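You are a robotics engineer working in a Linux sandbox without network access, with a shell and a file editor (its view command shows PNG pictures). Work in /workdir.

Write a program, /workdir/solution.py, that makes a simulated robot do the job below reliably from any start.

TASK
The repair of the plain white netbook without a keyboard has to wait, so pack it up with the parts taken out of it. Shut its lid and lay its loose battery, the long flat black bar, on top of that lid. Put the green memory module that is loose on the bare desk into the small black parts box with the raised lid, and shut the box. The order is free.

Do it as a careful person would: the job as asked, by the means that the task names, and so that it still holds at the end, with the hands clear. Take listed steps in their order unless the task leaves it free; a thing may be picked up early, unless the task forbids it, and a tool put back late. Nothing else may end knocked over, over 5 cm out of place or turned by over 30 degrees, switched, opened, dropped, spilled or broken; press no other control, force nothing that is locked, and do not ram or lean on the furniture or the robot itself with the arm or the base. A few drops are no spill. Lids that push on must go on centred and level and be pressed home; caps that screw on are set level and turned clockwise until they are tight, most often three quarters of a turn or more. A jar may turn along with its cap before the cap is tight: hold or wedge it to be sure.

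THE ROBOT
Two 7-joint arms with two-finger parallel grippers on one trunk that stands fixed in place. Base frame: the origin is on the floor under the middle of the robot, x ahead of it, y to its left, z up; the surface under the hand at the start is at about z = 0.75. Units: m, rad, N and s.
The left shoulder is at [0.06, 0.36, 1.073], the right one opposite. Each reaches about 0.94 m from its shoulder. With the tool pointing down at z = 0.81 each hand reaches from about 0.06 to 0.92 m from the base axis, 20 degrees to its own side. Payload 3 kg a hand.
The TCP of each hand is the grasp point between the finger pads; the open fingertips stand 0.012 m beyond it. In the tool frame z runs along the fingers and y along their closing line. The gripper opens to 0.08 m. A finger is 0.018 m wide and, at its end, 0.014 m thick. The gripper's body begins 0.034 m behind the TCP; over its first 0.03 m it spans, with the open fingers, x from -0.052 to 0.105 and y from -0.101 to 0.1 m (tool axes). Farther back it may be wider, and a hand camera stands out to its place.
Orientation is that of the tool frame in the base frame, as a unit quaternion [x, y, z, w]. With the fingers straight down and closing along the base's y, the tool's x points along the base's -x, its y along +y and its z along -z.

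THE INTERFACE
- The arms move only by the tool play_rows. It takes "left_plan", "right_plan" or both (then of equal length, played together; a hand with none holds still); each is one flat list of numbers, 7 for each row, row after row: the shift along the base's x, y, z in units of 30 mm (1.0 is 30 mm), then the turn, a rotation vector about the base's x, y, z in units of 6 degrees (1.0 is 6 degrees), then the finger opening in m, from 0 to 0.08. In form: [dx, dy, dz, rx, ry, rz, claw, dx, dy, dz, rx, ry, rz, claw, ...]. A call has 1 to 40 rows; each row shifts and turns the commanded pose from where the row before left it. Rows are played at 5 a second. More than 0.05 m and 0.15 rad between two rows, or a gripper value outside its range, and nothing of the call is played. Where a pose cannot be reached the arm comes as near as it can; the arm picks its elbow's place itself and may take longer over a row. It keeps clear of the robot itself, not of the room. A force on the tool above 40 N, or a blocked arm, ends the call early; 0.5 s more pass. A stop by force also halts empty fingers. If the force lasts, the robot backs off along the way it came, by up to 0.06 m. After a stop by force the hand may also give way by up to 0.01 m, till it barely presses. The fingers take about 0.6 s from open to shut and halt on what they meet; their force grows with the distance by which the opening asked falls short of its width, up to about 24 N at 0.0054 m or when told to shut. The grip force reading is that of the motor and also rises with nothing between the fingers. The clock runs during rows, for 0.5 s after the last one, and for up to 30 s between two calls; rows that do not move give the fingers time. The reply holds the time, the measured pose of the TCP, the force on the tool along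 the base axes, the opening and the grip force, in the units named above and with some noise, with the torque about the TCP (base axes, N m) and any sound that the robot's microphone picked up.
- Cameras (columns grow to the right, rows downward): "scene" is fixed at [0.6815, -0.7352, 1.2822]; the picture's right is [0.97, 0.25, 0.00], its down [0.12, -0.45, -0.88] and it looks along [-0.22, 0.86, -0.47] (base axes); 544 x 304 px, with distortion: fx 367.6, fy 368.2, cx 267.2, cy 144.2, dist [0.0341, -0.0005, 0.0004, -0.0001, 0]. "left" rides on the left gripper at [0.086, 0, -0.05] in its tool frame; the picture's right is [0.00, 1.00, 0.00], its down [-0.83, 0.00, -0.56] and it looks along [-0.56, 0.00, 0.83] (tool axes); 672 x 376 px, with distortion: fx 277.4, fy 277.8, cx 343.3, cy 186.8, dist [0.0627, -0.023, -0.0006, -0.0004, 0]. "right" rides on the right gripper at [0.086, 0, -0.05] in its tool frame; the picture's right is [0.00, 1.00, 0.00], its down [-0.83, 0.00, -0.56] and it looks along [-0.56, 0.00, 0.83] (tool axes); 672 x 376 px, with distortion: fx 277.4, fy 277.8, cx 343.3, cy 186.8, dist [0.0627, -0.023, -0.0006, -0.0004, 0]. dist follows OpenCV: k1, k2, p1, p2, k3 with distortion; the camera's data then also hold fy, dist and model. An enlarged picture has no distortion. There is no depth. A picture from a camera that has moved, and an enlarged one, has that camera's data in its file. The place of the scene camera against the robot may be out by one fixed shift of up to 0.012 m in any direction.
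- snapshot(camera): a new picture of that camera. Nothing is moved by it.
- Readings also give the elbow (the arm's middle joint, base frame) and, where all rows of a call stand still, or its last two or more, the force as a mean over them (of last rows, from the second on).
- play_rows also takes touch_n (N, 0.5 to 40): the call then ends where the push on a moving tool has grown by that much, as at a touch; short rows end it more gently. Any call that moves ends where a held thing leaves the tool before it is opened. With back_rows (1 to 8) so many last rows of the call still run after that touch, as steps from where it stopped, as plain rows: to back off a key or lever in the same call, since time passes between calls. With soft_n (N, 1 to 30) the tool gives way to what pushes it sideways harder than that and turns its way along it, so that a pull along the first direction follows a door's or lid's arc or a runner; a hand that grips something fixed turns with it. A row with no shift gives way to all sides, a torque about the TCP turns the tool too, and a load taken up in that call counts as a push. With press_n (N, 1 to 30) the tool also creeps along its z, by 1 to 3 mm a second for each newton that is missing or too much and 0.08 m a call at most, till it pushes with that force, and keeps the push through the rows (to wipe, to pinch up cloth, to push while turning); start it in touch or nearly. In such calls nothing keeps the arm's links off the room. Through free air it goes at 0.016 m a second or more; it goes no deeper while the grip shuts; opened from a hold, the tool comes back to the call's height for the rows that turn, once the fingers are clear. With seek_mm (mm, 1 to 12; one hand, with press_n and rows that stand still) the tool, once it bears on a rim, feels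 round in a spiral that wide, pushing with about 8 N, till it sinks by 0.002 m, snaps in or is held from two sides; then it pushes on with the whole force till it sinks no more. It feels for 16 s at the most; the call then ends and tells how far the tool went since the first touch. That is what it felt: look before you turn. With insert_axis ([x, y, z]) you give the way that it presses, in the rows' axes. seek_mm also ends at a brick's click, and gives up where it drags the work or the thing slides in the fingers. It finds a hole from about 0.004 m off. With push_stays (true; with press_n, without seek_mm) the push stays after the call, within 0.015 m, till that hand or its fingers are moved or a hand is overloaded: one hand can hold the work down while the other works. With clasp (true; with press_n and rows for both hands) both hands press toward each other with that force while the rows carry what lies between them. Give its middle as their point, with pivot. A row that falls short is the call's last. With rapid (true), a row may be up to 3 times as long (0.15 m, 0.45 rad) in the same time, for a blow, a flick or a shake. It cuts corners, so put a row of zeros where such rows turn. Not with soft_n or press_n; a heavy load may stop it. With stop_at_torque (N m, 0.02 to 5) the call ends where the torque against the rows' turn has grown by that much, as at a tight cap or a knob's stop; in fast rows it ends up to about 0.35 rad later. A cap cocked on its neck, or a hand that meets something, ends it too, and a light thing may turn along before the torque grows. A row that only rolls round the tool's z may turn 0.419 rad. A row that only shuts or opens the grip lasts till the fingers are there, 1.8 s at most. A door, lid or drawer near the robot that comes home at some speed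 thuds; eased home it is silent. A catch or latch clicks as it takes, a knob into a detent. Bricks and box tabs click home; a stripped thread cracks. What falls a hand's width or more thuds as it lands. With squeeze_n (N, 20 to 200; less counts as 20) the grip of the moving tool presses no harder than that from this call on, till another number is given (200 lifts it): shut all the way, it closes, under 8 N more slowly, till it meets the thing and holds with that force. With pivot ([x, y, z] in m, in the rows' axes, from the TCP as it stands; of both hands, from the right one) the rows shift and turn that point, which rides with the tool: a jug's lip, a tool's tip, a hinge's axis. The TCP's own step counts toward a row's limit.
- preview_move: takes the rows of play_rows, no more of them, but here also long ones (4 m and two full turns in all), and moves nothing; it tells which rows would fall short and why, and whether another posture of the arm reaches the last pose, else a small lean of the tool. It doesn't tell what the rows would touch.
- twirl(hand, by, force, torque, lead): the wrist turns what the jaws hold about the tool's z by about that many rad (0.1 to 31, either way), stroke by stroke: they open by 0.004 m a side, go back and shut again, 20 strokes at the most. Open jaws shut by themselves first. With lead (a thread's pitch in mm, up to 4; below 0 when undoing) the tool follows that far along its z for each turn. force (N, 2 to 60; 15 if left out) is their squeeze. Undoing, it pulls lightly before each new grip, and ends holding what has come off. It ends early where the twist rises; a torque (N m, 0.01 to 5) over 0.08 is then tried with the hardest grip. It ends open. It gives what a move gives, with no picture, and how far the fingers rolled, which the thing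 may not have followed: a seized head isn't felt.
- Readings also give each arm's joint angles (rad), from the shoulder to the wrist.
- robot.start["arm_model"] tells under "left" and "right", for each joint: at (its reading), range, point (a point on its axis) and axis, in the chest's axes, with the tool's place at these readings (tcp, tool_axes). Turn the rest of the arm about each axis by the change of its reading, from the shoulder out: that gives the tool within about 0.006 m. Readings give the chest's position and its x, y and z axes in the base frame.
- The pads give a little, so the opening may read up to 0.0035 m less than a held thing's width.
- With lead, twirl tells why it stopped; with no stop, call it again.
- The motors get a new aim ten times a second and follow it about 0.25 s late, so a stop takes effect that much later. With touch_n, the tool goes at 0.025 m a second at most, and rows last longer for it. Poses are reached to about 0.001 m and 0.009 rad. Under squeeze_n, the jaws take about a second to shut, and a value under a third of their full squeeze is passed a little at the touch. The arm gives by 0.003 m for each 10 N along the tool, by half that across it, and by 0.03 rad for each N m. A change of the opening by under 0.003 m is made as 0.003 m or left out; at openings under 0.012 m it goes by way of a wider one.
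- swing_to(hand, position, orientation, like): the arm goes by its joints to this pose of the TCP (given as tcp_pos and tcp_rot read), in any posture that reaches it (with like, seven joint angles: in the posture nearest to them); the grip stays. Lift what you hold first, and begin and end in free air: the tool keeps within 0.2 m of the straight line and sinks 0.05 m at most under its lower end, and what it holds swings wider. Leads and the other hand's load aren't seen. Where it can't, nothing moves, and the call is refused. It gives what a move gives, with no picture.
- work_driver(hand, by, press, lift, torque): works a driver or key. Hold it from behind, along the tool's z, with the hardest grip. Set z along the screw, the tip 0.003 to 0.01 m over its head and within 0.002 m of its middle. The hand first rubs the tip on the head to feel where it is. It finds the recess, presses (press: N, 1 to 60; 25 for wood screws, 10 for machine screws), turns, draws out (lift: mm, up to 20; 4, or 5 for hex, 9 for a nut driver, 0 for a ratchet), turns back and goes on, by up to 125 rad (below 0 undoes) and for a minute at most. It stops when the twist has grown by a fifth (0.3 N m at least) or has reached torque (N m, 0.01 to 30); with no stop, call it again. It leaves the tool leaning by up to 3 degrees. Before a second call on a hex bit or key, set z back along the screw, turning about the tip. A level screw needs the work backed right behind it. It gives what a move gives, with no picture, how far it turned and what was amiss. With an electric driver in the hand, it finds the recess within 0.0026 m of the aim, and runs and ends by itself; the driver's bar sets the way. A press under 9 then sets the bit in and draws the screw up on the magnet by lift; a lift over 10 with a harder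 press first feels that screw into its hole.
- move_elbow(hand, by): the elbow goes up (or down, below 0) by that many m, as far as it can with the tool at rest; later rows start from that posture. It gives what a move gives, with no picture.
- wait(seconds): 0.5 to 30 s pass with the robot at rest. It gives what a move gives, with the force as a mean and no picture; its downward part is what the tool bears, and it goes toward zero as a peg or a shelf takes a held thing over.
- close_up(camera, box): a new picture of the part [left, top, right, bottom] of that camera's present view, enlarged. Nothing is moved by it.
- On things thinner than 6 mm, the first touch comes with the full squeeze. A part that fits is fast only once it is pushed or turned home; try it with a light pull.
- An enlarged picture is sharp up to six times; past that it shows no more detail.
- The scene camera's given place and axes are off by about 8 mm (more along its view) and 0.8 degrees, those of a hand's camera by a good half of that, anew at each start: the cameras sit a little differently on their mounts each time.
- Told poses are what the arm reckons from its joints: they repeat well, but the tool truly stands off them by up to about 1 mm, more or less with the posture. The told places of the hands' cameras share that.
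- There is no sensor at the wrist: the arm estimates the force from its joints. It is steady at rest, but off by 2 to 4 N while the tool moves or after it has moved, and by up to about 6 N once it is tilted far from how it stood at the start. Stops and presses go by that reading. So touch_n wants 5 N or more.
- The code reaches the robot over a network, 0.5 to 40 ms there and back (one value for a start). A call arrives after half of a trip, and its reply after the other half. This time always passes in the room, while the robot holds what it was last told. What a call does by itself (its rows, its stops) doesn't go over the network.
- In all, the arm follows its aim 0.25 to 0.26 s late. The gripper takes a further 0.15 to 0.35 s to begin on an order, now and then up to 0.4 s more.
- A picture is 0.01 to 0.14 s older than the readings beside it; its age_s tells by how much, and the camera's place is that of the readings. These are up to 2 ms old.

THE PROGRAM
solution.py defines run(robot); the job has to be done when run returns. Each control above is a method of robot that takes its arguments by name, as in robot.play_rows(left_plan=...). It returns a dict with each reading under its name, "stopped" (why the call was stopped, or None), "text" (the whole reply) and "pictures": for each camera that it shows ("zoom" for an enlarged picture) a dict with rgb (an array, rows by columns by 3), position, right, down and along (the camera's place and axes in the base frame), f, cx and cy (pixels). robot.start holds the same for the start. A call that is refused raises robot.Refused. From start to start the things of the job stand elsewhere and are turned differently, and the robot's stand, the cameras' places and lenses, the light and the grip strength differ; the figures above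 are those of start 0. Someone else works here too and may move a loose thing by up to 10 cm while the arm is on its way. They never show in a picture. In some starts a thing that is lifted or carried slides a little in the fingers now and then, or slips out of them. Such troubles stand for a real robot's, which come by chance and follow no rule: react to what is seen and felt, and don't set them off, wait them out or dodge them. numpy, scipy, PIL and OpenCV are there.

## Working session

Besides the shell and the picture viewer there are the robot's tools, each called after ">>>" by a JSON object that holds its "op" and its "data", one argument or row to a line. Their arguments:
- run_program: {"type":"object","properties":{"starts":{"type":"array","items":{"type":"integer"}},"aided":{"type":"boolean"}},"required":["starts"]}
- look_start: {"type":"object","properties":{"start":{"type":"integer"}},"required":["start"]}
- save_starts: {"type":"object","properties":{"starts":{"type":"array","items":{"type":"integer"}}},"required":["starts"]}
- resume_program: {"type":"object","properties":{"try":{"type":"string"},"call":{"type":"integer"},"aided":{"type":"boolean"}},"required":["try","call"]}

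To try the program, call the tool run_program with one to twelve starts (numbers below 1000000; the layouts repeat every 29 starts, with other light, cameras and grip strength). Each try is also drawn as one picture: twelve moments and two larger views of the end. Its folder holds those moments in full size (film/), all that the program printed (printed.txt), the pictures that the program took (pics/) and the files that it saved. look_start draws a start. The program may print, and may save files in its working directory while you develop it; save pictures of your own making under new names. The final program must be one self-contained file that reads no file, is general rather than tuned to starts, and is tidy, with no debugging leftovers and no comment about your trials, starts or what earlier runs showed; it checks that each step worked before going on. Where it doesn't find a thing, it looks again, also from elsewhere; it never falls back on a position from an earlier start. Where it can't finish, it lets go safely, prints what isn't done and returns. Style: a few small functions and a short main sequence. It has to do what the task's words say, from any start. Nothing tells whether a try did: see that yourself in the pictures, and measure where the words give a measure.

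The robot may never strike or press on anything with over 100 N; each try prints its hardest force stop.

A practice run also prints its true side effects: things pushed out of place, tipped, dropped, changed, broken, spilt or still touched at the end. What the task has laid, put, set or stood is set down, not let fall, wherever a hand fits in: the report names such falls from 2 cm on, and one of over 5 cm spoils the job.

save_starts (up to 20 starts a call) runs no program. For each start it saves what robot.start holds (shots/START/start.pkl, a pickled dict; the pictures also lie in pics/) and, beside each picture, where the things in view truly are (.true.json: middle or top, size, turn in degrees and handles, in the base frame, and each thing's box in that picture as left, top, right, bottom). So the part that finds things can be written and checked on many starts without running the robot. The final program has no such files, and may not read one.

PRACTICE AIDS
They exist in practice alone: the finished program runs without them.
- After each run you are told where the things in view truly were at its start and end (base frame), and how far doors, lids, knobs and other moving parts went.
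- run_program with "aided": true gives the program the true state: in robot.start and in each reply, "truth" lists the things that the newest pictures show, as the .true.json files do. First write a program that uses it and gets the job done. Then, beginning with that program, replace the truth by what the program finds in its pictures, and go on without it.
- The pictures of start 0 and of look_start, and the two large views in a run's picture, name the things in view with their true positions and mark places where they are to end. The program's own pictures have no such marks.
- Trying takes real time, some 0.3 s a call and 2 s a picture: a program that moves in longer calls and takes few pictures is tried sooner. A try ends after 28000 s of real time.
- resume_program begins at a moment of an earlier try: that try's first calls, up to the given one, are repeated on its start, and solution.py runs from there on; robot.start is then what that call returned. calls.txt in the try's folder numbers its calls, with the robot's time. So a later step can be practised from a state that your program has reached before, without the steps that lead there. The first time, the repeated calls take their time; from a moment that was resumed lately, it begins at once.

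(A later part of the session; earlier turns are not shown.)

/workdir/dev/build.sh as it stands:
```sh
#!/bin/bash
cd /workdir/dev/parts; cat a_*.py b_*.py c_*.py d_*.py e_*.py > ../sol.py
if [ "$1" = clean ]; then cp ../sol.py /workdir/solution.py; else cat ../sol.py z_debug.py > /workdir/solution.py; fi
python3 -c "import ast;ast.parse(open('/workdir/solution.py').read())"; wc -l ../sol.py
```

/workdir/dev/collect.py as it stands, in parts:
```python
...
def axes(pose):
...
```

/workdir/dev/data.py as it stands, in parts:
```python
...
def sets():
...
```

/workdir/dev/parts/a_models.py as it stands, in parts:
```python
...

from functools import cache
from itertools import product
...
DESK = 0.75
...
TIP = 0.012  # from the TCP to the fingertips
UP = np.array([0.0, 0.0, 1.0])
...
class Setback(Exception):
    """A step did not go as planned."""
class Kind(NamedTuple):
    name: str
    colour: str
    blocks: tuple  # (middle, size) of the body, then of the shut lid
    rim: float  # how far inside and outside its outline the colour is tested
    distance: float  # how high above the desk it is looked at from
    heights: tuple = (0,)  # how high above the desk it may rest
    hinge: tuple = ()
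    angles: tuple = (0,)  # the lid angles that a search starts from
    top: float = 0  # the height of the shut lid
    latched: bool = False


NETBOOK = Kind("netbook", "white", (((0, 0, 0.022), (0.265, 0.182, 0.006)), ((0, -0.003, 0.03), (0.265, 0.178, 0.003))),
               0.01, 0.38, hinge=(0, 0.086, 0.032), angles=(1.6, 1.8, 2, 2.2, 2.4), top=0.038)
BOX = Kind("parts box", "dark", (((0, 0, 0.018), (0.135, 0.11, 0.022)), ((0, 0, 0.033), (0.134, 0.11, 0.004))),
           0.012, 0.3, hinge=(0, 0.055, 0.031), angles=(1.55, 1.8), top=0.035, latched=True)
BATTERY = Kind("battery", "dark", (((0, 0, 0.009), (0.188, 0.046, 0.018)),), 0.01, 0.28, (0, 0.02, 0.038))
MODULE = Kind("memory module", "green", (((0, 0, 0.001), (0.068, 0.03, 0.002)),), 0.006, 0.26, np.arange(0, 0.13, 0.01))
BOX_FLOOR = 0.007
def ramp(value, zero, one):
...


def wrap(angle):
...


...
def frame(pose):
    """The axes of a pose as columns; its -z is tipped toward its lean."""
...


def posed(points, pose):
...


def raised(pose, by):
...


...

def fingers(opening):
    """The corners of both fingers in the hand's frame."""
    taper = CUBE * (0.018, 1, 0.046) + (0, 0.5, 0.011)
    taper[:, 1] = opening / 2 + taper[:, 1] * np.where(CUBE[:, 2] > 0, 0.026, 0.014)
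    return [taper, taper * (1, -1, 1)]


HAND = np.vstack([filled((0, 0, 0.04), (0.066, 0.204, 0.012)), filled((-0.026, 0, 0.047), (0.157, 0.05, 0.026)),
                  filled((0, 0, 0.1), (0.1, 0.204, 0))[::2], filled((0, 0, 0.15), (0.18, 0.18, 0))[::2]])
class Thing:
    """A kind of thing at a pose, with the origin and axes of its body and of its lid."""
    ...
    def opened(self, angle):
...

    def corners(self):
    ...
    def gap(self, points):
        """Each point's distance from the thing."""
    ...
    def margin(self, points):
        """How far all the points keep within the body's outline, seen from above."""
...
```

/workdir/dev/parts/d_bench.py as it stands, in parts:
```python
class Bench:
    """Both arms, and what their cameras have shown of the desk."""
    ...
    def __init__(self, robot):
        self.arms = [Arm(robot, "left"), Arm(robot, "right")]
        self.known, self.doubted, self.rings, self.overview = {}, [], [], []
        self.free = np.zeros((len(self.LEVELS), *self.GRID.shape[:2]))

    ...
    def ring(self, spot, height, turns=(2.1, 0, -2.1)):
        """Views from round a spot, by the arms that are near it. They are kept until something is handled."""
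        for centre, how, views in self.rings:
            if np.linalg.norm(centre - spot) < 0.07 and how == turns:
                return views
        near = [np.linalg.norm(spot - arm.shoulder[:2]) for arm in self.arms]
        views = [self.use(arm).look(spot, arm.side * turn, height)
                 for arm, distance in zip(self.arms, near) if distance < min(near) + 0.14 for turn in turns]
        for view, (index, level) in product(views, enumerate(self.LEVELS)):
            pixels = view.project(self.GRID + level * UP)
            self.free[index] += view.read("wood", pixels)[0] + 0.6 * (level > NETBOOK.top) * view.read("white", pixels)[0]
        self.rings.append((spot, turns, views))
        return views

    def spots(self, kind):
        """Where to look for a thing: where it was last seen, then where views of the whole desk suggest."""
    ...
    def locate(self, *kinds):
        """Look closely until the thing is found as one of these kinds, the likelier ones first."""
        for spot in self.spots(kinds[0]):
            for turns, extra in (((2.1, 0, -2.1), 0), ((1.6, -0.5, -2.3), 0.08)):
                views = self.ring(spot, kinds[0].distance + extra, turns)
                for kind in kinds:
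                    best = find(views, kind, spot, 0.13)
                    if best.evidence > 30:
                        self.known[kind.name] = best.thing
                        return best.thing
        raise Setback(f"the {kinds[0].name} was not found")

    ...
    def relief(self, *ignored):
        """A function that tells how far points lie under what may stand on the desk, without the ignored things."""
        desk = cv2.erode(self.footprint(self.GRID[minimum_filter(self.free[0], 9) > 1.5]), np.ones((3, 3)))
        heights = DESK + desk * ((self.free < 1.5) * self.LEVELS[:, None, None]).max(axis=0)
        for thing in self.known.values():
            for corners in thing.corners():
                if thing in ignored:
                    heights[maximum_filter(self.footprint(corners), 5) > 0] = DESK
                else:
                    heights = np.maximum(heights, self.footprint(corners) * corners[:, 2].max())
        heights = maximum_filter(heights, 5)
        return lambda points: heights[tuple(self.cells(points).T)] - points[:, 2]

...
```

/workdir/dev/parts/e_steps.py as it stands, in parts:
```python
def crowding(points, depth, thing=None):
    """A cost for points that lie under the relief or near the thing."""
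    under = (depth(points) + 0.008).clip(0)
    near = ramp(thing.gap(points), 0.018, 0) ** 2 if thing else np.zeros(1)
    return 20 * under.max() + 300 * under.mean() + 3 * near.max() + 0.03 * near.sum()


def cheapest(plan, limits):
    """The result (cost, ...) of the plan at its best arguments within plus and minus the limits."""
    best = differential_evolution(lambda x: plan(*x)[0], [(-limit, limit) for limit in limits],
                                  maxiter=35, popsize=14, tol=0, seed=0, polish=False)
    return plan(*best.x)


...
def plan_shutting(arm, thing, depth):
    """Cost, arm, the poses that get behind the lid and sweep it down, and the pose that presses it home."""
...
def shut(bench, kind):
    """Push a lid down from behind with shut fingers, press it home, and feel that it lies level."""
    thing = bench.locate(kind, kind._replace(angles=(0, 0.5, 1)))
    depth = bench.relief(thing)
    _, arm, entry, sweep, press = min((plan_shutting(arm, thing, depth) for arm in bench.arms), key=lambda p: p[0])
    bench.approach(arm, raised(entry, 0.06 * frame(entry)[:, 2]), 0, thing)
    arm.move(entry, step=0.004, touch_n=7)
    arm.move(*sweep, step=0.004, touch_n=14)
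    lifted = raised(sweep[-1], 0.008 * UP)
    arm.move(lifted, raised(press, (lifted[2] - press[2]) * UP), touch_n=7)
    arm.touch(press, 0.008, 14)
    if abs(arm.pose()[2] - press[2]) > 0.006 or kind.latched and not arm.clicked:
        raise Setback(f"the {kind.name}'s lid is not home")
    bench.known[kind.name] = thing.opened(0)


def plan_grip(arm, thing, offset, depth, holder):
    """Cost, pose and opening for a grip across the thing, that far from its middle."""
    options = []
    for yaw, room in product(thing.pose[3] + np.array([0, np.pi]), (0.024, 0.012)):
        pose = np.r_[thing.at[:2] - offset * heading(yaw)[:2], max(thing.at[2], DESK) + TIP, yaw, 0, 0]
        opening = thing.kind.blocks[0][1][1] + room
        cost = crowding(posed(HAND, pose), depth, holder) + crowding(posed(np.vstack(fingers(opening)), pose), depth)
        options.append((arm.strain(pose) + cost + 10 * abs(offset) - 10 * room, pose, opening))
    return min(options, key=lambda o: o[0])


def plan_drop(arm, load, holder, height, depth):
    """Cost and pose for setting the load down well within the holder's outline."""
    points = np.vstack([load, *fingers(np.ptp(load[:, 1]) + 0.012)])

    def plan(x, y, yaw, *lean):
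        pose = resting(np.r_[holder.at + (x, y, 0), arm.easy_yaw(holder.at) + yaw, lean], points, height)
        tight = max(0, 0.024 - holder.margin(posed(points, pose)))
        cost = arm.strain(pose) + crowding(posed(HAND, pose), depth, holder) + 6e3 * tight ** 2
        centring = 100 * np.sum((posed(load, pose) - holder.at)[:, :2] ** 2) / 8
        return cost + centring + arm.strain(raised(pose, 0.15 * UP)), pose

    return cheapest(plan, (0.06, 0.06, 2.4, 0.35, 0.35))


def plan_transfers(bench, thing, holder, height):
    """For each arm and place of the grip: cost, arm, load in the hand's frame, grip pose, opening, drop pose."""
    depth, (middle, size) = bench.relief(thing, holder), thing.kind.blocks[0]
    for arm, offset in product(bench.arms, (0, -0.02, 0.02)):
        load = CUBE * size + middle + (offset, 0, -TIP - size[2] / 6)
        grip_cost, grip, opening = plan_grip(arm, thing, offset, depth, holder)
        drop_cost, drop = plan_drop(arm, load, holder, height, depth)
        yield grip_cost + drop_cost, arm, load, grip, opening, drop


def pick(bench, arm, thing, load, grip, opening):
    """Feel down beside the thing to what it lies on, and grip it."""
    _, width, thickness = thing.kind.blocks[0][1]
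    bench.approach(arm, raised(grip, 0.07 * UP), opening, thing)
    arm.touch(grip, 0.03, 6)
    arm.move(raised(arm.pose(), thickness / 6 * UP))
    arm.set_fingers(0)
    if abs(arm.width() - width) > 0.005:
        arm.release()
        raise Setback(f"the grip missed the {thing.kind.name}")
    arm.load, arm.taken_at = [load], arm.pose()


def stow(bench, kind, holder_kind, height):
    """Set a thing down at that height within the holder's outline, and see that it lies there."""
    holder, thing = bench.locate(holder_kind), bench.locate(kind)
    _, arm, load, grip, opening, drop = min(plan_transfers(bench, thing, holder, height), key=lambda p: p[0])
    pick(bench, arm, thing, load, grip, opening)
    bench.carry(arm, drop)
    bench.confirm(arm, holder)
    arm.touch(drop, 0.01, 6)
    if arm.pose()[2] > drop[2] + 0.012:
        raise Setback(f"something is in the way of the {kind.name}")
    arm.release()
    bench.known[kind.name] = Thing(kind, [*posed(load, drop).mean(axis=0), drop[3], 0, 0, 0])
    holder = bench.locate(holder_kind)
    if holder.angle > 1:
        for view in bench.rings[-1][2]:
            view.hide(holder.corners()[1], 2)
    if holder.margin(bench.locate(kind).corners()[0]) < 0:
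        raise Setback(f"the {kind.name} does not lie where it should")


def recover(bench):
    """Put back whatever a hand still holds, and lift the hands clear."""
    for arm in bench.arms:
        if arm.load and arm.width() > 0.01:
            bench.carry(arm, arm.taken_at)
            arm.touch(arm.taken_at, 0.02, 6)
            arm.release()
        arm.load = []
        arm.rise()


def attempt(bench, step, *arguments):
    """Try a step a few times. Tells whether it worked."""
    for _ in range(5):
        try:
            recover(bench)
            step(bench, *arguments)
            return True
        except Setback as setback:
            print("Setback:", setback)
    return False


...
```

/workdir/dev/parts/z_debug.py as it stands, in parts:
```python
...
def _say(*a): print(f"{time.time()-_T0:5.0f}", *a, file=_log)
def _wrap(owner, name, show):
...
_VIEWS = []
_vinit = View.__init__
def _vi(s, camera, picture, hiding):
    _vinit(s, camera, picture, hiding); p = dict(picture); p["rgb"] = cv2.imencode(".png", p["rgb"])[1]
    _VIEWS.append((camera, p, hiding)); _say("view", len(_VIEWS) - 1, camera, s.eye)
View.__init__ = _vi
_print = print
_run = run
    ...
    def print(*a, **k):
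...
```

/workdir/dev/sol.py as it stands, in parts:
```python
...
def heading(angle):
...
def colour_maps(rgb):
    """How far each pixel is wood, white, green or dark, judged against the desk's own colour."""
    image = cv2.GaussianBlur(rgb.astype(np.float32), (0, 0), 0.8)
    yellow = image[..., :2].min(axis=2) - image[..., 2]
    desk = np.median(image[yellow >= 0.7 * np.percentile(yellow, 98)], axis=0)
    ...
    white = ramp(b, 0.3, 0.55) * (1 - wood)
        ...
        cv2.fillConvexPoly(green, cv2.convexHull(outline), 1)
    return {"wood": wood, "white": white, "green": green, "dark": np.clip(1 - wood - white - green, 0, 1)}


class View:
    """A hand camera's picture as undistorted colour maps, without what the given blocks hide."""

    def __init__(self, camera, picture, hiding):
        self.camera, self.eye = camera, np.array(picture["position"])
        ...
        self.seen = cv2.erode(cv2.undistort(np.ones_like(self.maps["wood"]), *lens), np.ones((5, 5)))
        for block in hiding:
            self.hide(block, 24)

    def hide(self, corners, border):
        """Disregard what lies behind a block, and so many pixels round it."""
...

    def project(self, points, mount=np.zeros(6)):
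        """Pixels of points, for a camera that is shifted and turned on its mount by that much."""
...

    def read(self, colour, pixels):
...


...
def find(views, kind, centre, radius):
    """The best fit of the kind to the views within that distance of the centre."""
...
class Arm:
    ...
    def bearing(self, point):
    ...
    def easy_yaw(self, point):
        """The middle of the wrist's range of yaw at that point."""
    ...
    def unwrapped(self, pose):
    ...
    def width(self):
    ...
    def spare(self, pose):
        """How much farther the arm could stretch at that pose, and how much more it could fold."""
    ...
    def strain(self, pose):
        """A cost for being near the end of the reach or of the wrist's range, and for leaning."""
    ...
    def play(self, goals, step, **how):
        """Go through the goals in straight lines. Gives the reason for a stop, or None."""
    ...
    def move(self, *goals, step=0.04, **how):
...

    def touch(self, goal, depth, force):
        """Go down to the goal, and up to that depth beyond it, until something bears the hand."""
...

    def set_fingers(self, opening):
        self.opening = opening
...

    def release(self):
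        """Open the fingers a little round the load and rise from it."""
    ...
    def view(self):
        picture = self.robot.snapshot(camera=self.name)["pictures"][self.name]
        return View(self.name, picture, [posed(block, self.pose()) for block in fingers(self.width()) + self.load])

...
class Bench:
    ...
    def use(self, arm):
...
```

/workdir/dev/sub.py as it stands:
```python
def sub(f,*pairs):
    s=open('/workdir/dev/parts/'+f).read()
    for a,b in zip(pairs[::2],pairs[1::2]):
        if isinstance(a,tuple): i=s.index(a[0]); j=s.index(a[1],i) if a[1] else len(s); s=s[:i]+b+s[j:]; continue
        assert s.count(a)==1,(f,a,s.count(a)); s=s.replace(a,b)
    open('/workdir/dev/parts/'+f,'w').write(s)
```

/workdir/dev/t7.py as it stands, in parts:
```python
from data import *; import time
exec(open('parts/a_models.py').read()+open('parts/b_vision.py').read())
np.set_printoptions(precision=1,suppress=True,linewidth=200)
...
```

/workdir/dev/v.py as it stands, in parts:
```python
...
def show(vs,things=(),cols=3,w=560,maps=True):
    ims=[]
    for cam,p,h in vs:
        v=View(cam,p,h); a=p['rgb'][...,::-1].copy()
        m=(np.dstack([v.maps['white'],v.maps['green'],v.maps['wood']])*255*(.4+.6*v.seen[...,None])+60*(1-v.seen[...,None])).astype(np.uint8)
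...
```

```bash
cd /workdir/dev; python3 - <<'E'
from sub import sub
sub('a_models.py',
 'from functools import cache','from copy import copy\nfrom functools import cache',
 '''    distance: float  # how high above the desk it is looked at from
''','''    distance: float  # how high above the desk it is looked at from
    sure: float  # the evidence in each view from which it counts as found
''',
 '0.01, 0.38, hinge','0.01, 0.38, 42, hinge','0.012, 0.3, hinge','0.012, 0.3, 13, hinge','0.01, 0.28, (0,','0.01, 0.28, 14, (0,','0.006, 0.26, np.arange','0.006, 0.26, 6, np.arange',
 ('def fingers(opening):','HAND = '),'''def fingers(opening):
    """Points all through each of the two tapered fingers, in the hand's frame."""
    x, y, z = np.array(list(product((-0.009, 0, 0.009), (0, 0.5, 1), np.linspace(0, 0.046, 4)))).T
    finger = np.c_[x, opening / 2 + y * (0.014 + 0.26 * z), z - TIP]
    return [finger, finger * (1, -1, 1)]


''')
sub('b_vision.py',
 '''colour maps, without what the given blocks hide."""

    def __init__(self, camera, picture, hiding):''','''colour maps."""

    def __init__(self, camera, picture):''',
 ('''        for block in hiding:
''','    def project('),'''
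    def without(self, blocks, border):
        """The view without what lies behind the blocks, and so many pixels round them."""
        view = copy(self)
        view.seen = self.seen.copy()
        for points in blocks:
            hull = cv2.convexHull(np.int32(self.project(points)))
            cv2.polylines(cv2.fillConvexPoly(view.seen, hull, 0), [hull], True, 0, 2 * border)
        return view

''',
 '''    return {"wood": wood, "white": white, "green": green, "dark": np.clip(1 - wood - white - green, 0, 1)}''',
 '''    dark = np.clip(1 - wood - white - green, 0, 1)
    return {"wood": wood, "bare": minimum_filter(wood, 9), "white": white, "green": green, "dark": dark}''')
sub('c_arm.py',
 'return View(self.name, picture, [posed(block, self.pose()) for block in fingers(self.width()) + self.load])',
 'return View(self.name, picture).without([posed(block, self.pose()) for block in fingers(self.width()) + self.load], 24)',
 ('    def touch(self','    def set_fingers'),'''    def touch(self, goal, force):
        """Go down to the goal, or somewhat beyond it, until something bears the hand. Gives how far above it that is."""
        if not (self.play([raised(goal, 0.012 * UP)], 0.01, touch_n=force)
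                or self.play([raised(goal, -0.03 * UP)], 0.0011, touch_n=force)):
            raise Setback(f"the {self.name} hand touched nothing")
        return self.pose()[2] - goal[2]

''')
sub('d_bench.py',
 'self.known, self.doubted, self.rings, self.overview = {}, [], [], []','self.known, self.doubted, self.blocked, self.rings, self.overview = {}, [], [], [], []',
 'view.read("wood", pixels)[0] + 0.6','view.read("bare", pixels)[0] + 0.6',
 '''                views = self.ring(spot, kinds[0].distance + extra, turns)
                for kind in kinds:
                    best = find(views, kind, spot, 0.13)
                    if best.evidence > 30:''','''                views = [view.without(lids, 2) for view in self.ring(spot, kinds[0].distance + extra, turns)]
                for kind in kinds:
                    best = find(views, kind, spot, 0.13)
                    if best.evidence > kind.sure * len(views):''',
 '''        for spot in self.spots(kinds[0]):''','''        lids = [thing.corners()[1] for thing in self.known.values() if thing.angle > 1 and not kinds[0].hinge]
        for spot in self.spots(kinds[0]):''',
 'minimum_filter(self.free[0], 9) > 1.5','minimum_filter(self.free[0], 7) > 1.5',
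 '(self.free < 1.5)','(self.free < 0.9)','heights = maximum_filter(heights, 5)','heights = maximum_filter(heights, 3)')
sub('e_steps.py',
 ('    near = ramp(','def cheapest'),'''    return 20 * under.max() + 300 * under.mean() + (10 * np.exp(-thing.gap(points) / 0.003).sum() if thing else 0)


''',
 ('    arm.touch(press, 0.008, 14)','        raise Setback(f"the {kind.name}\'s lid'),
 '''    if abs(arm.touch(press, 14)) > 0.006 or kind.latched and not any(each.clicked for each in bench.arms):
''',
 ('def plan_grip(','def plan_drop'),'''def plan_grip(arm, thing, offset, depth, holder, blocked):
    """Cost, pose and opening for a grip across the thing, that far from its middle."""
    options = []
    for yaw, left, right in product(thing.pose[3] + np.array([0, np.pi]), (0.012, 0.004), (0.012, 0.004)):
        pose = np.r_[thing.at[:2], max(thing.at[2], DESK) + TIP, yaw, 0, 0]
        pose[:3] = posed(np.array([-offset, (left - right) / 2, 0]), pose)
        opening = thing.kind.blocks[0][1][1] + left + right
        cost = crowding(posed(HAND, pose), depth, holder) + crowding(posed(np.vstack(fingers(opening)), pose), depth)
        cost += sum(4 * ramp(np.linalg.norm(pose[:2] - tried[:2]), 0.015, 0) for tried in blocked)
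        options.append((arm.strain(pose) + cost + 30 * abs(offset) - 20 * (opening), pose, opening))
    return min(options, key=lambda o: o[0])


''',
 'product(bench.arms, (0, -0.02, 0.02))','product(bench.arms, np.array([0, -1, 1, -2, 2]) * min(size[0] / 7, 0.018))',
 'plan_grip(arm, thing, offset, depth, holder)\n','plan_grip(arm, thing, offset, depth, holder, bench.blocked)\n',
 ('''    arm.touch(grip, 0.03, 6)''','    arm.load, arm.taken_at'),'''    bench.blocked.append(grip)
    if arm.touch(grip, 6) > 0.012:
        raise Setback(f"a finger came down on something near the {thing.kind.name}")
    arm.move(raised(arm.pose(), thickness / 6 * UP))
    arm.set_fingers(0)
    if abs(arm.width() - width) > 0.005:
        arm.release()
        raise Setback(f"the grip missed the {thing.kind.name}")
    bench.blocked.pop()
''',
 ('    arm.touch(drop, 0.01, 6)','        raise Setback(f"something is in the way'),'''    if arm.touch(drop, 6) > 0.016:
''',
 ('''    holder = bench.locate(holder_kind)
    if holder.angle''','''        raise Setback(f"the {kind.name} does not lie'''),'''    if bench.locate(holder_kind).margin(bench.locate(kind).corners()[0]) < 0:
''',
 'arm.touch(arm.taken_at, 0.02, 6)','arm.touch(arm.taken_at, 6)','range(5):','range(8):')
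sub('z_debug.py',
 ('def _vi(s','_print = print'),'''def _vi(s, camera, picture):
    _vinit(s, camera, picture); p = dict(picture); p["rgb"] = cv2.imencode(".png", p["rgb"])[1]
    _VIEWS.append([camera, p, []]); _say("view", len(_VIEWS) - 1, camera, s.eye)
View.__init__ = _vi
def _seen(r, arm): _VIEWS[-1][2] = [posed(block, arm.pose()) for block in fingers(arm.width()) + arm.load]
_wrap(Arm, "view", _seen)
''')
E
sed -i 's/v=View(cam,p,h)/v=View(cam,p).without(h,24)/' v.py; ./build.sh
cat > t13.py <<'E'
# offline planner check over all layouts with a carved relief
from data import *; import time
exec(open('sol.py').read()); np.set_printoptions(precision=3,suppress=True,linewidth=200)
L=[(.734,-.015,65),(.811,.061,3),(.803,-.073,138),(.749,-.025,51),(.784,.034,39),(.738,-.014,-67),(.783,-.054,92),(.831,.012,173),(.848,-.02,45),(.828,-.008,-9),(.817,-.021,-127),(.783,.002,4),(.777,-.043,-84),(.81,-.024,60),(.799,-.022,97),(.763,-.036,94),(.782,.006,-2),(.784,.017,98),(.84,-.063,165),(.825,-.045,21),(.795,.04,-170),(.845,-.001,-11),(.835,-.056,-10),(.731,-.017,101),(.805,-.005,4),(.748,-.056,-175),(.837,-.055,-132),(.81,-.062,157),(.769,-.024,42)]
SH={1:(0,.05),4:(0,.05),17:(0,.05),7:(.05,.05),20:(.05,.05),8:(.05,0),9:(.1,0),21:(.1,0),22:(.1,0)}
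class R: start=pickle.load(open(glob.glob('/workdir/shots/0/start.pkl')[0],'rb'))
def mkview(p,o=.08):
    Rm=Rotation.from_quat(p['quat']).as_matrix()*[-1,1,-1]
    return View(p['hand'],p).without([p['tcp']+b@Rm.T for b in fingers(o)],24)
def carved():
    B=Bench(R); D=load(dict(sets())[101])
    for v in [mkview(p) for t in('over','net','bat','box','mod') for p in D[t]]:
        for i,l in enumerate(B.LEVELS):
            px=v.project(B.GRID+l*UP); B.free[i]+=v.read('bare',px)[0]+.6*(l>.038)*v.read('white',px)[0]
    x,y=B.GRID[...,0],B.GRID[...,1]
    B.free[:,(x>.66)&(x<.95)&(y>-.17)&(y<.07)]=5
    B.free[:,(x>.1)&(x<.53)&(y>.12)&(y<.45)]=5
    B.free[:,(x>.3)&(x<.38)&(y>-.2)&(y<-.1)]=5
    return B.free
try: FREE=np.load('free.npy')
except OSError: FREE=carved(); np.save('free.npy',FREE)
def bench(n):
    B=Bench(R); s=np.array(SH.get(n,(0,0))); B.free=np.roll(FREE,np.int32(np.rint(s/.005)),(1,2))
    T=lambda k,x,y,yaw,a=0,s=s: Thing(k,[x+s[0],y+s[1],DESK,np.radians(yaw),0,0,a])
    B.known={'netbook':T(NETBOOK,.32,.202,-61),'battery':T(BATTERY,.55,-.225,0),'memory module':T(MODULE,.34,-.15,-90),'parts box':T(BOX,*L[n],1.55 if n==17 else 1.75,(0,0))}
    return B
def mod(B,n,tag=''):
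    t,h=B.known['memory module'],B.known['parts box']
    c,arm,load,grip,op,drop=min(plan_transfers(B,t,h,BOX_FLOOR),key=lambda p:p[0]); d=B.relief(t,h)
    print(f'{n:2d}{tag} mod {c:5.2f} {arm.name:5s} off {load[:,0].mean():.3f} op {op:.3f} gap {h.gap(posed(HAND,drop)).min():.3f} under {d(posed(HAND,drop)).max():.3f} margin {h.margin(posed(load,drop)):.3f} spare {arm.spare(drop)[0]:.3f} dyaw {wrap(drop[3]-arm.easy_yaw(drop)):.2f} {wrap(grip[3]-arm.easy_yaw(grip)):.2f} lean {np.hypot(*drop[4:]):.2f} fall {posed(load,drop)[:,2].mean()-.758:.3f}',flush=True)
def lid(B,n,name='parts box'):
    h=B.known[name]; d=B.relief(h)
    c,arm,entry,sweep,press=min((plan_shutting(a,h,d) for a in B.arms),key=lambda p:p[0])
    st=[h.opened(a) for a in np.linspace(h.angle,.25,13)]
    print(f'{n:2d} lid {c:5.2f} {arm.name:5s} gap {min(s.gap(posed(HAND,p)).min() for s,p in zip(st,sweep)):.3f} under {max(d(posed(HAND,p)).max() for p in sweep+[entry,press]):.3f} spare {min(arm.spare(p)[0] for p in sweep+[entry]):.3f} dyaw {wrap(entry[3]-arm.easy_yaw(entry)):.2f} rel {np.degrees(wrap(entry[3]-h.pose[3])):.0f} lean {np.hypot(*entry[4:]):.2f} along {(press[:3]-h.at)@h.axes[:,0]:.3f}',flush=True)
if __name__=='__main__':
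  for n in range(29):
    t0=time.time(); B=bench(n); {'mod':mod,'lid':lid}[sys.argv[1]](B,n)
  print(time.time()-t0)
E
python3 t13.py lid > lid.txt & sleep 15; python3 t13.py mod > mod.txt; wait; cat mod.txt lid.txt
```

```text
650 ../sol.py
 0 mod  3.95 right off 0.000 op 0.046 gap 0.019 under -0.040 margin 0.020 spare 0.025 dyaw 1.45 0.15 lean 0.17 fall 0.006
 1 mod  7.46 right off 0.000 op 0.046 gap 0.013 under -0.021 margin 0.007 spare 0.019 dyaw 0.06 0.04 lean 0.44 fall 0.016
 2 mod  9.62 left  off 0.000 op 0.046 gap 0.013 under -0.020 margin 0.005 spare 0.016 dyaw -1.02 0.28 lean 0.42 fall 0.014
 3 mod  3.94 right off 0.000 op 0.046 gap 0.019 under -0.040 margin 0.020 spare 0.025 dyaw 1.23 0.15 lean 0.17 fall 0.006
 4 mod  5.67 right off 0.000 op 0.046 gap 0.015 under -0.033 margin 0.012 spare 0.021 dyaw 0.97 0.04 lean 0.27 fall 0.009
 5 mod  4.12 right off 0.000 op 0.046 gap 0.018 under -0.013 margin 0.016 spare 0.072 dyaw -0.92 0.15 lean 0.15 fall 0.005
 6 mod  4.74 right off 0.019 op 0.046 gap 0.019 under -0.050 margin 0.020 spare 0.024 dyaw 1.92 0.19 lean 0.13 fall 0.005
 7 mod  6.43 left  off 0.000 op 0.046 gap 0.013 under -0.009 margin 0.010 spare 0.020 dyaw -0.13 0.16 lean 0.38 fall 0.014
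 8 mod 10.07 right off 0.000 op 0.046 gap 0.013 under -0.014 margin 0.006 spare 0.015 dyaw 1.20 0.22 lean 0.43 fall 0.015
 9 mod  5.64 right off 0.000 op 0.046 gap 0.015 under -0.014 margin 0.014 spare 0.022 dyaw 0.02 0.28 lean 0.38 fall 0.014
10 mod  4.79 left  off 0.000 op 0.046 gap 0.019 under -0.017 margin 0.019 spare 0.023 dyaw 0.60 0.28 lean 0.36 fall 0.013
11 mod  4.13 right off 0.000 op 0.046 gap 0.018 under -0.038 margin 0.019 spare 0.024 dyaw 0.39 0.15 lean 0.22 fall 0.008
12 mod  3.93 right off 0.000 op 0.046 gap 0.019 under -0.040 margin 0.020 spare 0.051 dyaw -1.10 0.15 lean 0.18 fall 0.006
13 mod  6.11 right off 0.019 op 0.046 gap 0.014 under -0.036 margin 0.017 spare 0.020 dyaw 1.46 0.19 lean 0.31 fall 0.010
14 mod  6.49 right off 0.019 op 0.046 gap 0.017 under -0.045 margin 0.016 spare 0.019 dyaw 2.04 0.19 lean 0.29 fall 0.011
15 mod  4.55 right off 0.019 op 0.046 gap 0.020 under -0.052 margin 0.020 spare 0.025 dyaw 1.89 0.19 lean 0.08 fall 0.003
16 mod  4.08 right off 0.000 op 0.046 gap 0.019 under -0.038 margin 0.019 spare 0.024 dyaw 0.29 0.15 lean 0.22 fall 0.008
17 mod  6.60 left  off 0.019 op 0.046 gap 0.016 under -0.036 margin 0.012 spare 0.019 dyaw -1.77 0.21 lean 0.25 fall 0.008
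18 mod 12.51 left  off 0.000 op 0.046 gap 0.014 under -0.015 margin 0.002 spare 0.015 dyaw -1.22 0.28 lean 0.49 fall 0.017
19 mod  5.55 right off 0.000 op 0.046 gap 0.014 under -0.027 margin 0.012 spare 0.021 dyaw 0.77 0.15 lean 0.27 fall 0.009
20 mod  6.15 left  off 0.000 op 0.046 gap 0.015 under 0.076 margin 0.019 spare 0.025 dyaw -0.41 0.16 lean 0.19 fall 0.007
21 mod  7.13 right off 0.000 op 0.046 gap 0.014 under -0.019 margin 0.008 spare 0.020 dyaw -0.02 0.28 lean 0.45 fall 0.016
22 mod  5.09 right off 0.000 op 0.046 gap 0.014 under -0.006 margin 0.016 spare 0.021 dyaw 0.06 0.28 lean 0.31 fall 0.011
23 mod  4.48 left  off 0.019 op 0.046 gap 0.020 under -0.018 margin 0.018 spare 0.024 dyaw -1.50 0.26 lean 0.07 fall 0.002
24 mod  4.83 right off 0.000 op 0.046 gap 0.016 under -0.033 margin 0.016 spare 0.023 dyaw 0.23 0.15 lean 0.29 fall 0.011
25 mod  3.95 left  off 0.000 op 0.046 gap 0.019 under -0.039 margin 0.020 spare 0.025 dyaw -0.16 0.28 lean 0.19 fall 0.007
26 mod  5.27 right off 0.000 op 0.046 gap 0.015 under -0.028 margin 0.015 spare 0.022 dyaw -1.61 0.15 lean 0.34 fall 0.012
27 mod  8.88 left  off 0.000 op 0.046 gap 0.014 under -0.006 margin 0.003 spare 0.018 dyaw -0.68 0.28 lean 0.40 fall 0.014
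28 mod  4.12 right off 0.000 op 0.046 gap 0.017 under -0.041 margin 0.019 spare 0.024 dyaw 1.08 0.15 lean 0.18 fall 0.006
7.387825012207031
 0 lid  0.31 left  gap 0.023 under -0.030 spare 0.033 dyaw 0.75 rel -96 lean 0.09 along 0.004
 1 lid  0.35 left  gap 0.022 under -0.020 spare 0.020 dyaw -0.56 rel -95 lean 0.10 along -0.017
 2 lid  0.33 right gap 0.023 under -0.020 spare 0.021 dyaw -0.37 rel -96 lean 0.11 along 0.015
 3 lid  0.31 right gap 0.023 under -0.027 spare 0.037 dyaw 0.98 rel 84 lean 0.09 along 0.004
 4 lid  0.33 left  gap 0.023 under -0.010 spare 0.020 dyaw 0.37 rel -84 lean 0.11 along -0.012
 5 lid  2.19 left  gap 0.022 under 0.050 spare 0.017 dyaw -1.19 rel -67 lean 0.22 along -0.040
 6 lid  0.31 right gap 0.023 under -0.073 spare 0.020 dyaw -1.09 rel -83 lean 0.09 along -0.004
 7 lid  0.83 right gap 0.020 under -0.008 spare 0.021 dyaw 0.43 rel -83 lean 0.25 along 0.042
 8 lid  0.77 right gap 0.020 under -0.035 spare 0.021 dyaw 0.93 rel 83 lean 0.22 along -0.042
 9 lid  1.11 left  gap 0.019 under 0.001 spare 0.020 dyaw -1.22 rel -124 lean 0.17 along -0.041
10 lid  3.93 right gap 0.015 under -0.014 spare 0.019 dyaw 0.87 rel -122 lean 0.41 along 0.042
11 lid  0.38 left  gap 0.021 under 0.001 spare 0.021 dyaw -0.60 rel -103 lean 0.10 along -0.013
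12 lid  8.08 right gap 0.018 under 0.058 spare 0.015 dyaw 0.82 rel -165 lean 0.59 along 0.042
13 lid  0.43 right gap 0.022 under -0.031 spare 0.021 dyaw 1.39 rel 94 lean 0.12 along -0.034
14 lid  0.51 right gap 0.023 under -0.061 spare 0.022 dyaw -0.98 rel -82 lean 0.20 along -0.024
15 lid  0.31 right gap 0.023 under -0.073 spare 0.031 dyaw -1.09 rel -84 lean 0.09 along -0.004
16 lid  0.35 left  gap 0.022 under -0.011 spare 0.021 dyaw -0.68 rel -100 lean 0.12 along -0.010
17 lid  0.25 left  gap 0.023 under -0.024 spare 0.022 dyaw 1.34 rel -94 lean 0.10 along 0.025
18 lid  0.52 right gap 0.022 under -0.015 spare 0.021 dyaw 0.15 rel -96 lean 0.15 along 0.042
19 lid  0.49 right gap 0.022 under -0.026 spare 0.024 dyaw 0.69 rel 94 lean 0.10 along -0.042
20 lid  0.47 right gap 0.022 under -0.020 spare 0.021 dyaw 0.50 rel -95 lean 0.11 along 0.041
21 lid  1.62 left  gap 0.017 under 0.023 spare 0.024 dyaw -1.09 rel -114 lean 0.27 along -0.042
22 lid  1.39 left  gap 0.017 under -0.001 spare 0.019 dyaw -0.51 rel -86 lean 0.32 along -0.042
23 lid  0.31 right gap 0.023 under 0.003 spare 0.052 dyaw -1.00 rel -84 lean 0.09 along -0.005
24 lid  0.49 left  gap 0.022 under -0.002 spare 0.021 dyaw -0.60 rel -103 lean 0.13 along -0.035
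25 lid  0.31 right gap 0.023 under -0.022 spare 0.055 dyaw 0.49 rel -96 lean 0.09 along 0.004
26 lid  4.02 right gap 0.015 under 0.034 spare 0.018 dyaw 0.84 rel -122 lean 0.40 along 0.042
27 lid  0.36 right gap 0.023 under -0.020 spare 0.021 dyaw -0.02 rel -97 lean 0.11 along 0.023
28 lid  0.31 right gap 0.023 under -0.027 spare 0.020 dyaw 0.83 rel 84 lean 0.09 along 0.002
5.311652183532715
```

```bash
cd /workdir/dev; cat > probe.py <<'E'

def run(robot):
    bench = Bench(robot); out = open("probe.txt", "w")
    for arm in bench.arms:
        bench.use(arm)
        arm.move(np.array([0.7, 0, 1.0, arm.easy_yaw(np.array([0.7, 0])), 0, 0]))
        for lean in (0, 0.35):
            for dyaw in (-2.9, -2.7, -2.5, -2.2, -1.2, 0, 1.2, 2.2, 2.5, 2.7, 2.9):
                line = f"{arm.name} lean {lean} dyaw {dyaw}: "
                for spare in (0.1, 0.02, 0.012, 0.008, 0.004, 0.001):
                    b = arm.bearing(np.array([0.8, -0.02]))
                    pose = np.r_[arm.shoulder[:2] + 0.5 * heading(b)[:2], 0.78, b - arm.side * np.pi / 4 + dyaw, lean * heading(b)[:2]]
                    while arm.spare(pose)[0] > spare: pose[:3] += 0.0005 * heading(b)
                    start = arm.pose(); high = raised(pose, 0.16 * UP)
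                    path = list(np.linspace(start, high, 26)) + list(np.linspace(high, pose, 7)[1:])
                    rows = [[*(q - p)[:3] / 0.03, *Rotation.from_matrix(frame(q) @ frame(p).T).as_rotvec(degrees=True) / 6, 0.08] for p, q in zip(path, path[1:])]
                    t = robot.preview_move(**{f"{arm.name}_plan": np.ravel(rows).tolist()})["text"]
                    line += "ok " if "every row is in reach" in t else "-- "
                    if spare == 0.004 and dyaw in (0, 2.9): print(t[:400], file=out)
                print(line, file=out, flush=True)
E
cat sol.py probe.py > ../solution.py
```

```text
(no output)
```

>>> {"op": "run_program", "data": {
  "starts": [0]
}}

```text
start 0: the program ran to its end; ended at 21 s after 268 calls; force stops 0; side effects: none; picture: runs/011_start0/film.png
truly, at the start (base frame, m): plain netbook lid middle [0.448, 0.272, 0.843], turned to 134.3 degrees (shut 0.0, open 115.0); netbook battery middle [0.55, -0.225, 0.759], turned 0.0 degrees; plain netbook middle [0.32, 0.202, 0.761], turned -61.0 degrees; memory module middle [0.34, -0.15, 0.752], turned -90.0 degrees; parts box middle [0.734, -0.015, 0.765], turned 65.0 degrees; parts box lid middle [0.674, 0.013, 0.835], turned to 100.0 degrees (shut 0.0, open 105.0); volume dial middle [0.678, 0.322, 0.869], turned to 60.0 degrees (shut 0.0, open 240.0); mode switch middle [0.705, 0.329, 0.866], slid to 0.0 (shut 0.0, open 0.018); disc lid middle [0.689, 0.232, 0.865], turned to -0.0 degrees (shut 0.0, open 80.0); wire loop middle [0.688, -0.158, 0.752], turned -90.0 degrees; power supply switch middle [0.721, -0.397, 0.837], turned to -12.0 degrees (shut -12.0, open 12.0); cross bit middle [0.58, -0.265, 0.758], turned -90.0 degrees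; tuning dial middle [0.678, 0.142, 0.869], turned to 60.0 degrees (shut 0.0, open 240.0); stickered netbook lid middle [0.498, -0.032, 0.782], turned to -0.0 degrees (shut 0.0, open 115.0); stickered netbook top cover middle [0.493, -0.033, 0.765], turned -80.0 degrees; play button middle [0.706, 0.144, 0.863], slid to -0.0 (shut 0.0, open 0.002)
truly, at the end (base frame, m): plain netbook lid middle [0.448, 0.272, 0.843], turned to 134.3 degrees (shut 0.0, open 115.0); netbook battery middle [0.55, -0.225, 0.759], turned 0.0 degrees; plain netbook middle [0.32, 0.202, 0.761], turned -61.0 degrees; memory module middle [0.34, -0.15, 0.752], turned -90.0 degrees; parts box middle [0.734, -0.015, 0.765], turned 65.0 degrees; parts box lid middle [0.674, 0.013, 0.835], turned to 100.0 degrees (shut 0.0, open 105.0); tuning dial middle [0.678, 0.142, 0.869], turned to 60.0 degrees (shut 0.0, open 240.0); play button middle [0.706, 0.144, 0.863], slid to -0.0 (shut 0.0, open 0.002); disc lid middle [0.689, 0.232, 0.865], turned to -0.0 degrees (shut 0.0, open 80.0); carrying handle middle [0.754, 0.232, 0.85], turned to -0.0 degrees (shut 0.0, open 90.0); wire loop middle [0.688, -0.158, 0.752], turned -90.0 degrees; stickered netbook lid middle [0.498, -0.032, 0.782], turned to -0.0 degrees (shut 0.0, open 115.0); cd radio middle [0.682, 0.232, 0.806], turned -90.0 degrees; stickered netbook top cover middle [0.493, -0.033, 0.765], turned -80.0 degrees; stickered netbook middle [0.505, -0.031, 0.762], turned -80.0 degrees; volume dial middle [0.678, 0.322, 0.869], turned to 60.0 degrees (shut 0.0, open 240.0)
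truly, parts that move: plain netbook lid turns from 0 (shut) to 115 (open) degrees: 134.3 at the start, 134.3 to 134.3 on the way, 134.3 at the end; parts box lid turns from 0 (shut) to 105 (open) degrees: 100 at the start, 100 to 100 on the way, 100 at the end; volume dial turns from 0 (shut) to 240 (open) degrees: 60 at the start, 60 to 60 on the way, 60 at the end; mode switch slides from 0 (shut) to 18 (open) mm: 0 at the start, 0 to 0 on the way, 0 at the end; disc lid turns from 0 (shut) to 80 (open) degrees: -0 at the start, -0 to -0 on the way, -0 at the end; power supply switch turns from -12 (shut) to 12 (open) degrees: -12 at the start, -12 to -12 on the way, -12 at the end; tuning dial turns from 0 (shut) to 240 (open) degrees: 60 at the start, 60 to 60 on the way, 60 at the end; stickered netbook lid turns from 0 (shut) to 115 (open) degrees: -0 at the start, -0 to -0 on the way, -0 at the end
```

```bash
cd /workdir/dev; ./build.sh; cat $(ls -d ../runs/*_start0 | tail -1)/probe.txt
```

```text
650 ../sol.py
left lean 0 dyaw -2.9: ok ok ok ok ok ok 
left lean 0 dyaw -2.7: ok ok ok ok ok ok 
left lean 0 dyaw -2.5: ok ok ok ok ok ok 
left lean 0 dyaw -2.2: ok ok ok ok ok ok 
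left lean 0 dyaw -1.2: ok ok ok ok ok ok 
every row is in reach
left lean 0 dyaw 0: ok ok ok ok ok ok 
left lean 0 dyaw 1.2: ok ok ok ok ok ok 
left lean 0 dyaw 2.2: ok ok ok ok ok ok 
left lean 0 dyaw 2.5: ok ok ok ok ok ok 
left lean 0 dyaw 2.7: ok ok ok ok ok ok 
every row is in reach
left lean 0 dyaw 2.9: ok ok ok ok ok ok 
left lean 0.35 dyaw -2.9: ok ok ok ok ok ok 
left lean 0.35 dyaw -2.7: ok ok ok ok ok ok 
left lean 0.35 dyaw -2.5: ok ok ok ok ok ok 
left lean 0.35 dyaw -2.2: ok ok ok ok ok ok 
left lean 0.35 dyaw -1.2: ok ok ok ok ok ok 
every row is in reach
left lean 0.35 dyaw 0: ok ok ok ok ok ok 
left lean 0.35 dyaw 1.2: ok ok ok ok ok ok 
left lean 0.35 dyaw 2.2: ok ok ok ok ok ok 
left lean 0.35 dyaw 2.5: ok ok ok ok ok ok 
left lean 0.35 dyaw 2.7: ok ok ok ok ok ok 
every row is in reach
left lean 0.35 dyaw 2.9: ok ok ok ok ok ok 
right lean 0 dyaw -2.9: ok ok ok ok ok ok 
right lean 0 dyaw -2.7: ok ok ok ok ok ok 
right lean 0 dyaw -2.5: ok ok ok ok ok ok 
right lean 0 dyaw -2.2: ok ok ok ok ok ok 
right lean 0 dyaw -1.2: ok ok ok ok ok ok 
every row is in reach
right lean 0 dyaw 0: ok ok ok ok ok ok 
right lean 0 dyaw 1.2: ok ok ok ok ok ok 
right lean 0 dyaw 2.2: ok ok ok ok ok ok 
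right lean 0 dyaw 2.5: ok ok ok ok ok ok 
right lean 0 dyaw 2.7: ok ok ok ok ok ok 
every row is in reach
right lean 0 dyaw 2.9: ok ok ok ok ok ok 
right lean 0.35 dyaw -2.9: ok ok ok ok ok ok 
right lean 0.35 dyaw -2.7: ok ok ok ok ok ok 
right lean 0.35 dyaw -2.5: ok ok ok ok ok ok 
right lean 0.35 dyaw -2.2: ok ok ok ok ok ok 
right lean 0.35 dyaw -1.2: ok ok ok ok ok ok 
every row is in reach
right lean 0.35 dyaw 0: ok ok ok ok ok ok 
right lean 0.35 dyaw 1.2: ok ok ok ok ok ok 
right lean 0.35 dyaw 2.2: ok ok ok ok ok ok 
right lean 0.35 dyaw 2.5: ok ok ok ok ok ok 
right lean 0.35 dyaw 2.7: ok ok ok ok ok ok 
every row is in reach
right lean 0.35 dyaw 2.9: ok ok ok ok ok ok 
```

```bash
cd /workdir/dev; cat > probe.py <<'E'

def run(robot):
    np.set_printoptions(precision=3, suppress=True, linewidth=200)
    bench = Bench(robot); out = open("probe.txt", "w")
    for arm in bench.arms:
        bench.use(arm)
        arm.move(np.array([0.7, 0, 1.0, arm.easy_yaw(np.array([0.7, 0])), 0, 0]))
        for lean, dyaw in ((0, -2.8), (0.3, -2.8), (0.3, 0), (0, 2.8), (0.3, 2.8)):
            for spare in (0.012, 0.007, 0.003):
                b = arm.bearing(np.array([0.8, -0.05]))
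                pose = np.r_[arm.shoulder[:2] + 0.5 * heading(b)[:2], 0.95, b - arm.side * np.pi / 4 + dyaw, lean * heading(b)[:2]]
                while arm.spare(raised(pose, 0.03 * UP))[0] > spare: pose[:3] += 0.0005 * heading(b)
                s1 = arm.play([pose], 0.03); t0 = arm.reply["t"]
                s2 = arm.play([raised(pose, 0.03 * UP)], 0.003, touch_n=6); e = arm.pose() - arm.unwrapped(raised(pose, 0.03 * UP))
                s3 = arm.play([pose], 0.002, touch_n=6)
                print(arm.name, lean, dyaw, spare, s1, s2, s3, "err", e * 1000, "F", arm.reply[arm.name + "_force"], "q", np.array(arm.reply[arm.name + "_joint angles"])[[2, 3, 4, 6]], round(arm.reply["t"] - t0, 1), file=out, flush=True)
        arm.move(np.array([0.7, 0, 1.0, arm.easy_yaw(np.array([0.7, 0])), 0, 0]))
E
cat sol.py probe.py > ../solution.py
```

```text
(no output)
```

>>> {"op": "run_program", "data": {
  "starts": [0]
}}

```text
start 0: the program ran to its end; ended at 276 s after 96 calls; force stops 0; side effects: none; picture: runs/012_start0/film.png
truly, at the start (base frame, m): plain netbook lid middle [0.448, 0.272, 0.843], turned to 134.3 degrees (shut 0.0, open 115.0); netbook battery middle [0.55, -0.225, 0.759], turned 0.0 degrees; plain netbook middle [0.32, 0.202, 0.761], turned -61.0 degrees; memory module middle [0.34, -0.15, 0.752], turned -90.0 degrees; parts box middle [0.734, -0.015, 0.765], turned 65.0 degrees; parts box lid middle [0.674, 0.013, 0.835], turned to 100.0 degrees (shut 0.0, open 105.0); volume dial middle [0.678, 0.322, 0.869], turned to 60.0 degrees (shut 0.0, open 240.0); mode switch middle [0.705, 0.329, 0.866], slid to 0.0 (shut 0.0, open 0.018); disc lid middle [0.689, 0.232, 0.865], turned to -0.0 degrees (shut 0.0, open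 80.0); wire loop middle [0.688, -0.158, 0.752], turned -90.0 degrees; power supply switch middle [0.721, -0.397, 0.837], turned to -12.0 degrees (shut -12.0, open 12.0); cross bit middle [0.58, -0.265, 0.758], turned -90.0 degrees; tuning dial middle [0.678, 0.142, 0.869], turned to 60.0 degrees (shut 0.0, open 240.0); stickered netbook lid middle [0.498, -0.032, 0.782], turned to -0.0 degrees (shut 0.0, open 115.0); stickered netbook top cover middle [0.493, -0.033, 0.765], turned -80.0 degrees; play button middle [0.706, 0.144, 0.863], slid to -0.0 (shut 0.0, open 0.002)
truly, at the end (base frame, m): plain netbook lid middle [0.448, 0.272, 0.843], turned to 134.3 degrees (shut 0.0, open 115.0); netbook battery middle [0.55, -0.225, 0.759], turned 0.0 degrees; plain netbook middle [0.32, 0.202, 0.761], turned -61.0 degrees; memory module middle [0.34, -0.15, 0.752], turned -90.0 degrees; parts box middle [0.734, -0.015, 0.765], turned 65.0 degrees; parts box lid middle [0.674, 0.013, 0.835], turned to 100.0 degrees (shut 0.0, open 105.0); tuning dial middle [0.678, 0.142, 0.869], turned to 60.0 degrees (shut 0.0, open 240.0); play button middle [0.706, 0.144, 0.863], slid to -0.0 (shut 0.0, open 0.002); disc lid middle [0.689, 0.232, 0.865], turned to -0.0 degrees (shut 0.0, open 80.0); carrying handle middle [0.754, 0.232, 0.85], turned to -0.0 degrees (shut 0.0, open 90.0); wire loop middle [0.688, -0.158, 0.752], turned -90.0 degrees; stickered netbook lid middle [0.498, -0.032, 0.782], turned to -0.0 degrees (shut 0.0, open 115.0); cd radio middle [0.682, 0.232, 0.806], turned -90.0 degrees; stickered netbook top cover middle [0.493, -0.033, 0.765], turned -80.0 degrees; stickered netbook middle [0.505, -0.031, 0.762], turned -80.0 degrees; volume dial middle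 [0.678, 0.322, 0.869], turned to 60.0 degrees (shut 0.0, open 240.0)
truly, parts that move: plain netbook lid turns from 0 (shut) to 115 (open) degrees: 134.3 at the start, 134.3 to 134.3 on the way, 134.3 at the end; parts box lid turns from 0 (shut) to 105 (open) degrees: 100 at the start, 100 to 100 on the way, 100 at the end; volume dial turns from 0 (shut) to 240 (open) degrees: 60 at the start, 60 to 60 on the way, 60 at the end; mode switch slides from 0 (shut) to 18 (open) mm: 0 at the start, 0 to 0 on the way, 0 at the end; disc lid turns from 0 (shut) to 80 (open) degrees: -0 at the start, -0 to -0 on the way, -0 at the end; power supply switch turns from -12 (shut) to 12 (open) degrees: -12 at the start, -12 to -12 on the way, -12 at the end; tuning dial turns from 0 (shut) to 240 (open) degrees: 60 at the start, 60 to 60 on the way, 60 at the end; stickered netbook lid turns from 0 (shut) to 115 (open) degrees: -0 at the start, -0 to -0 on the way, -0 at the end
```

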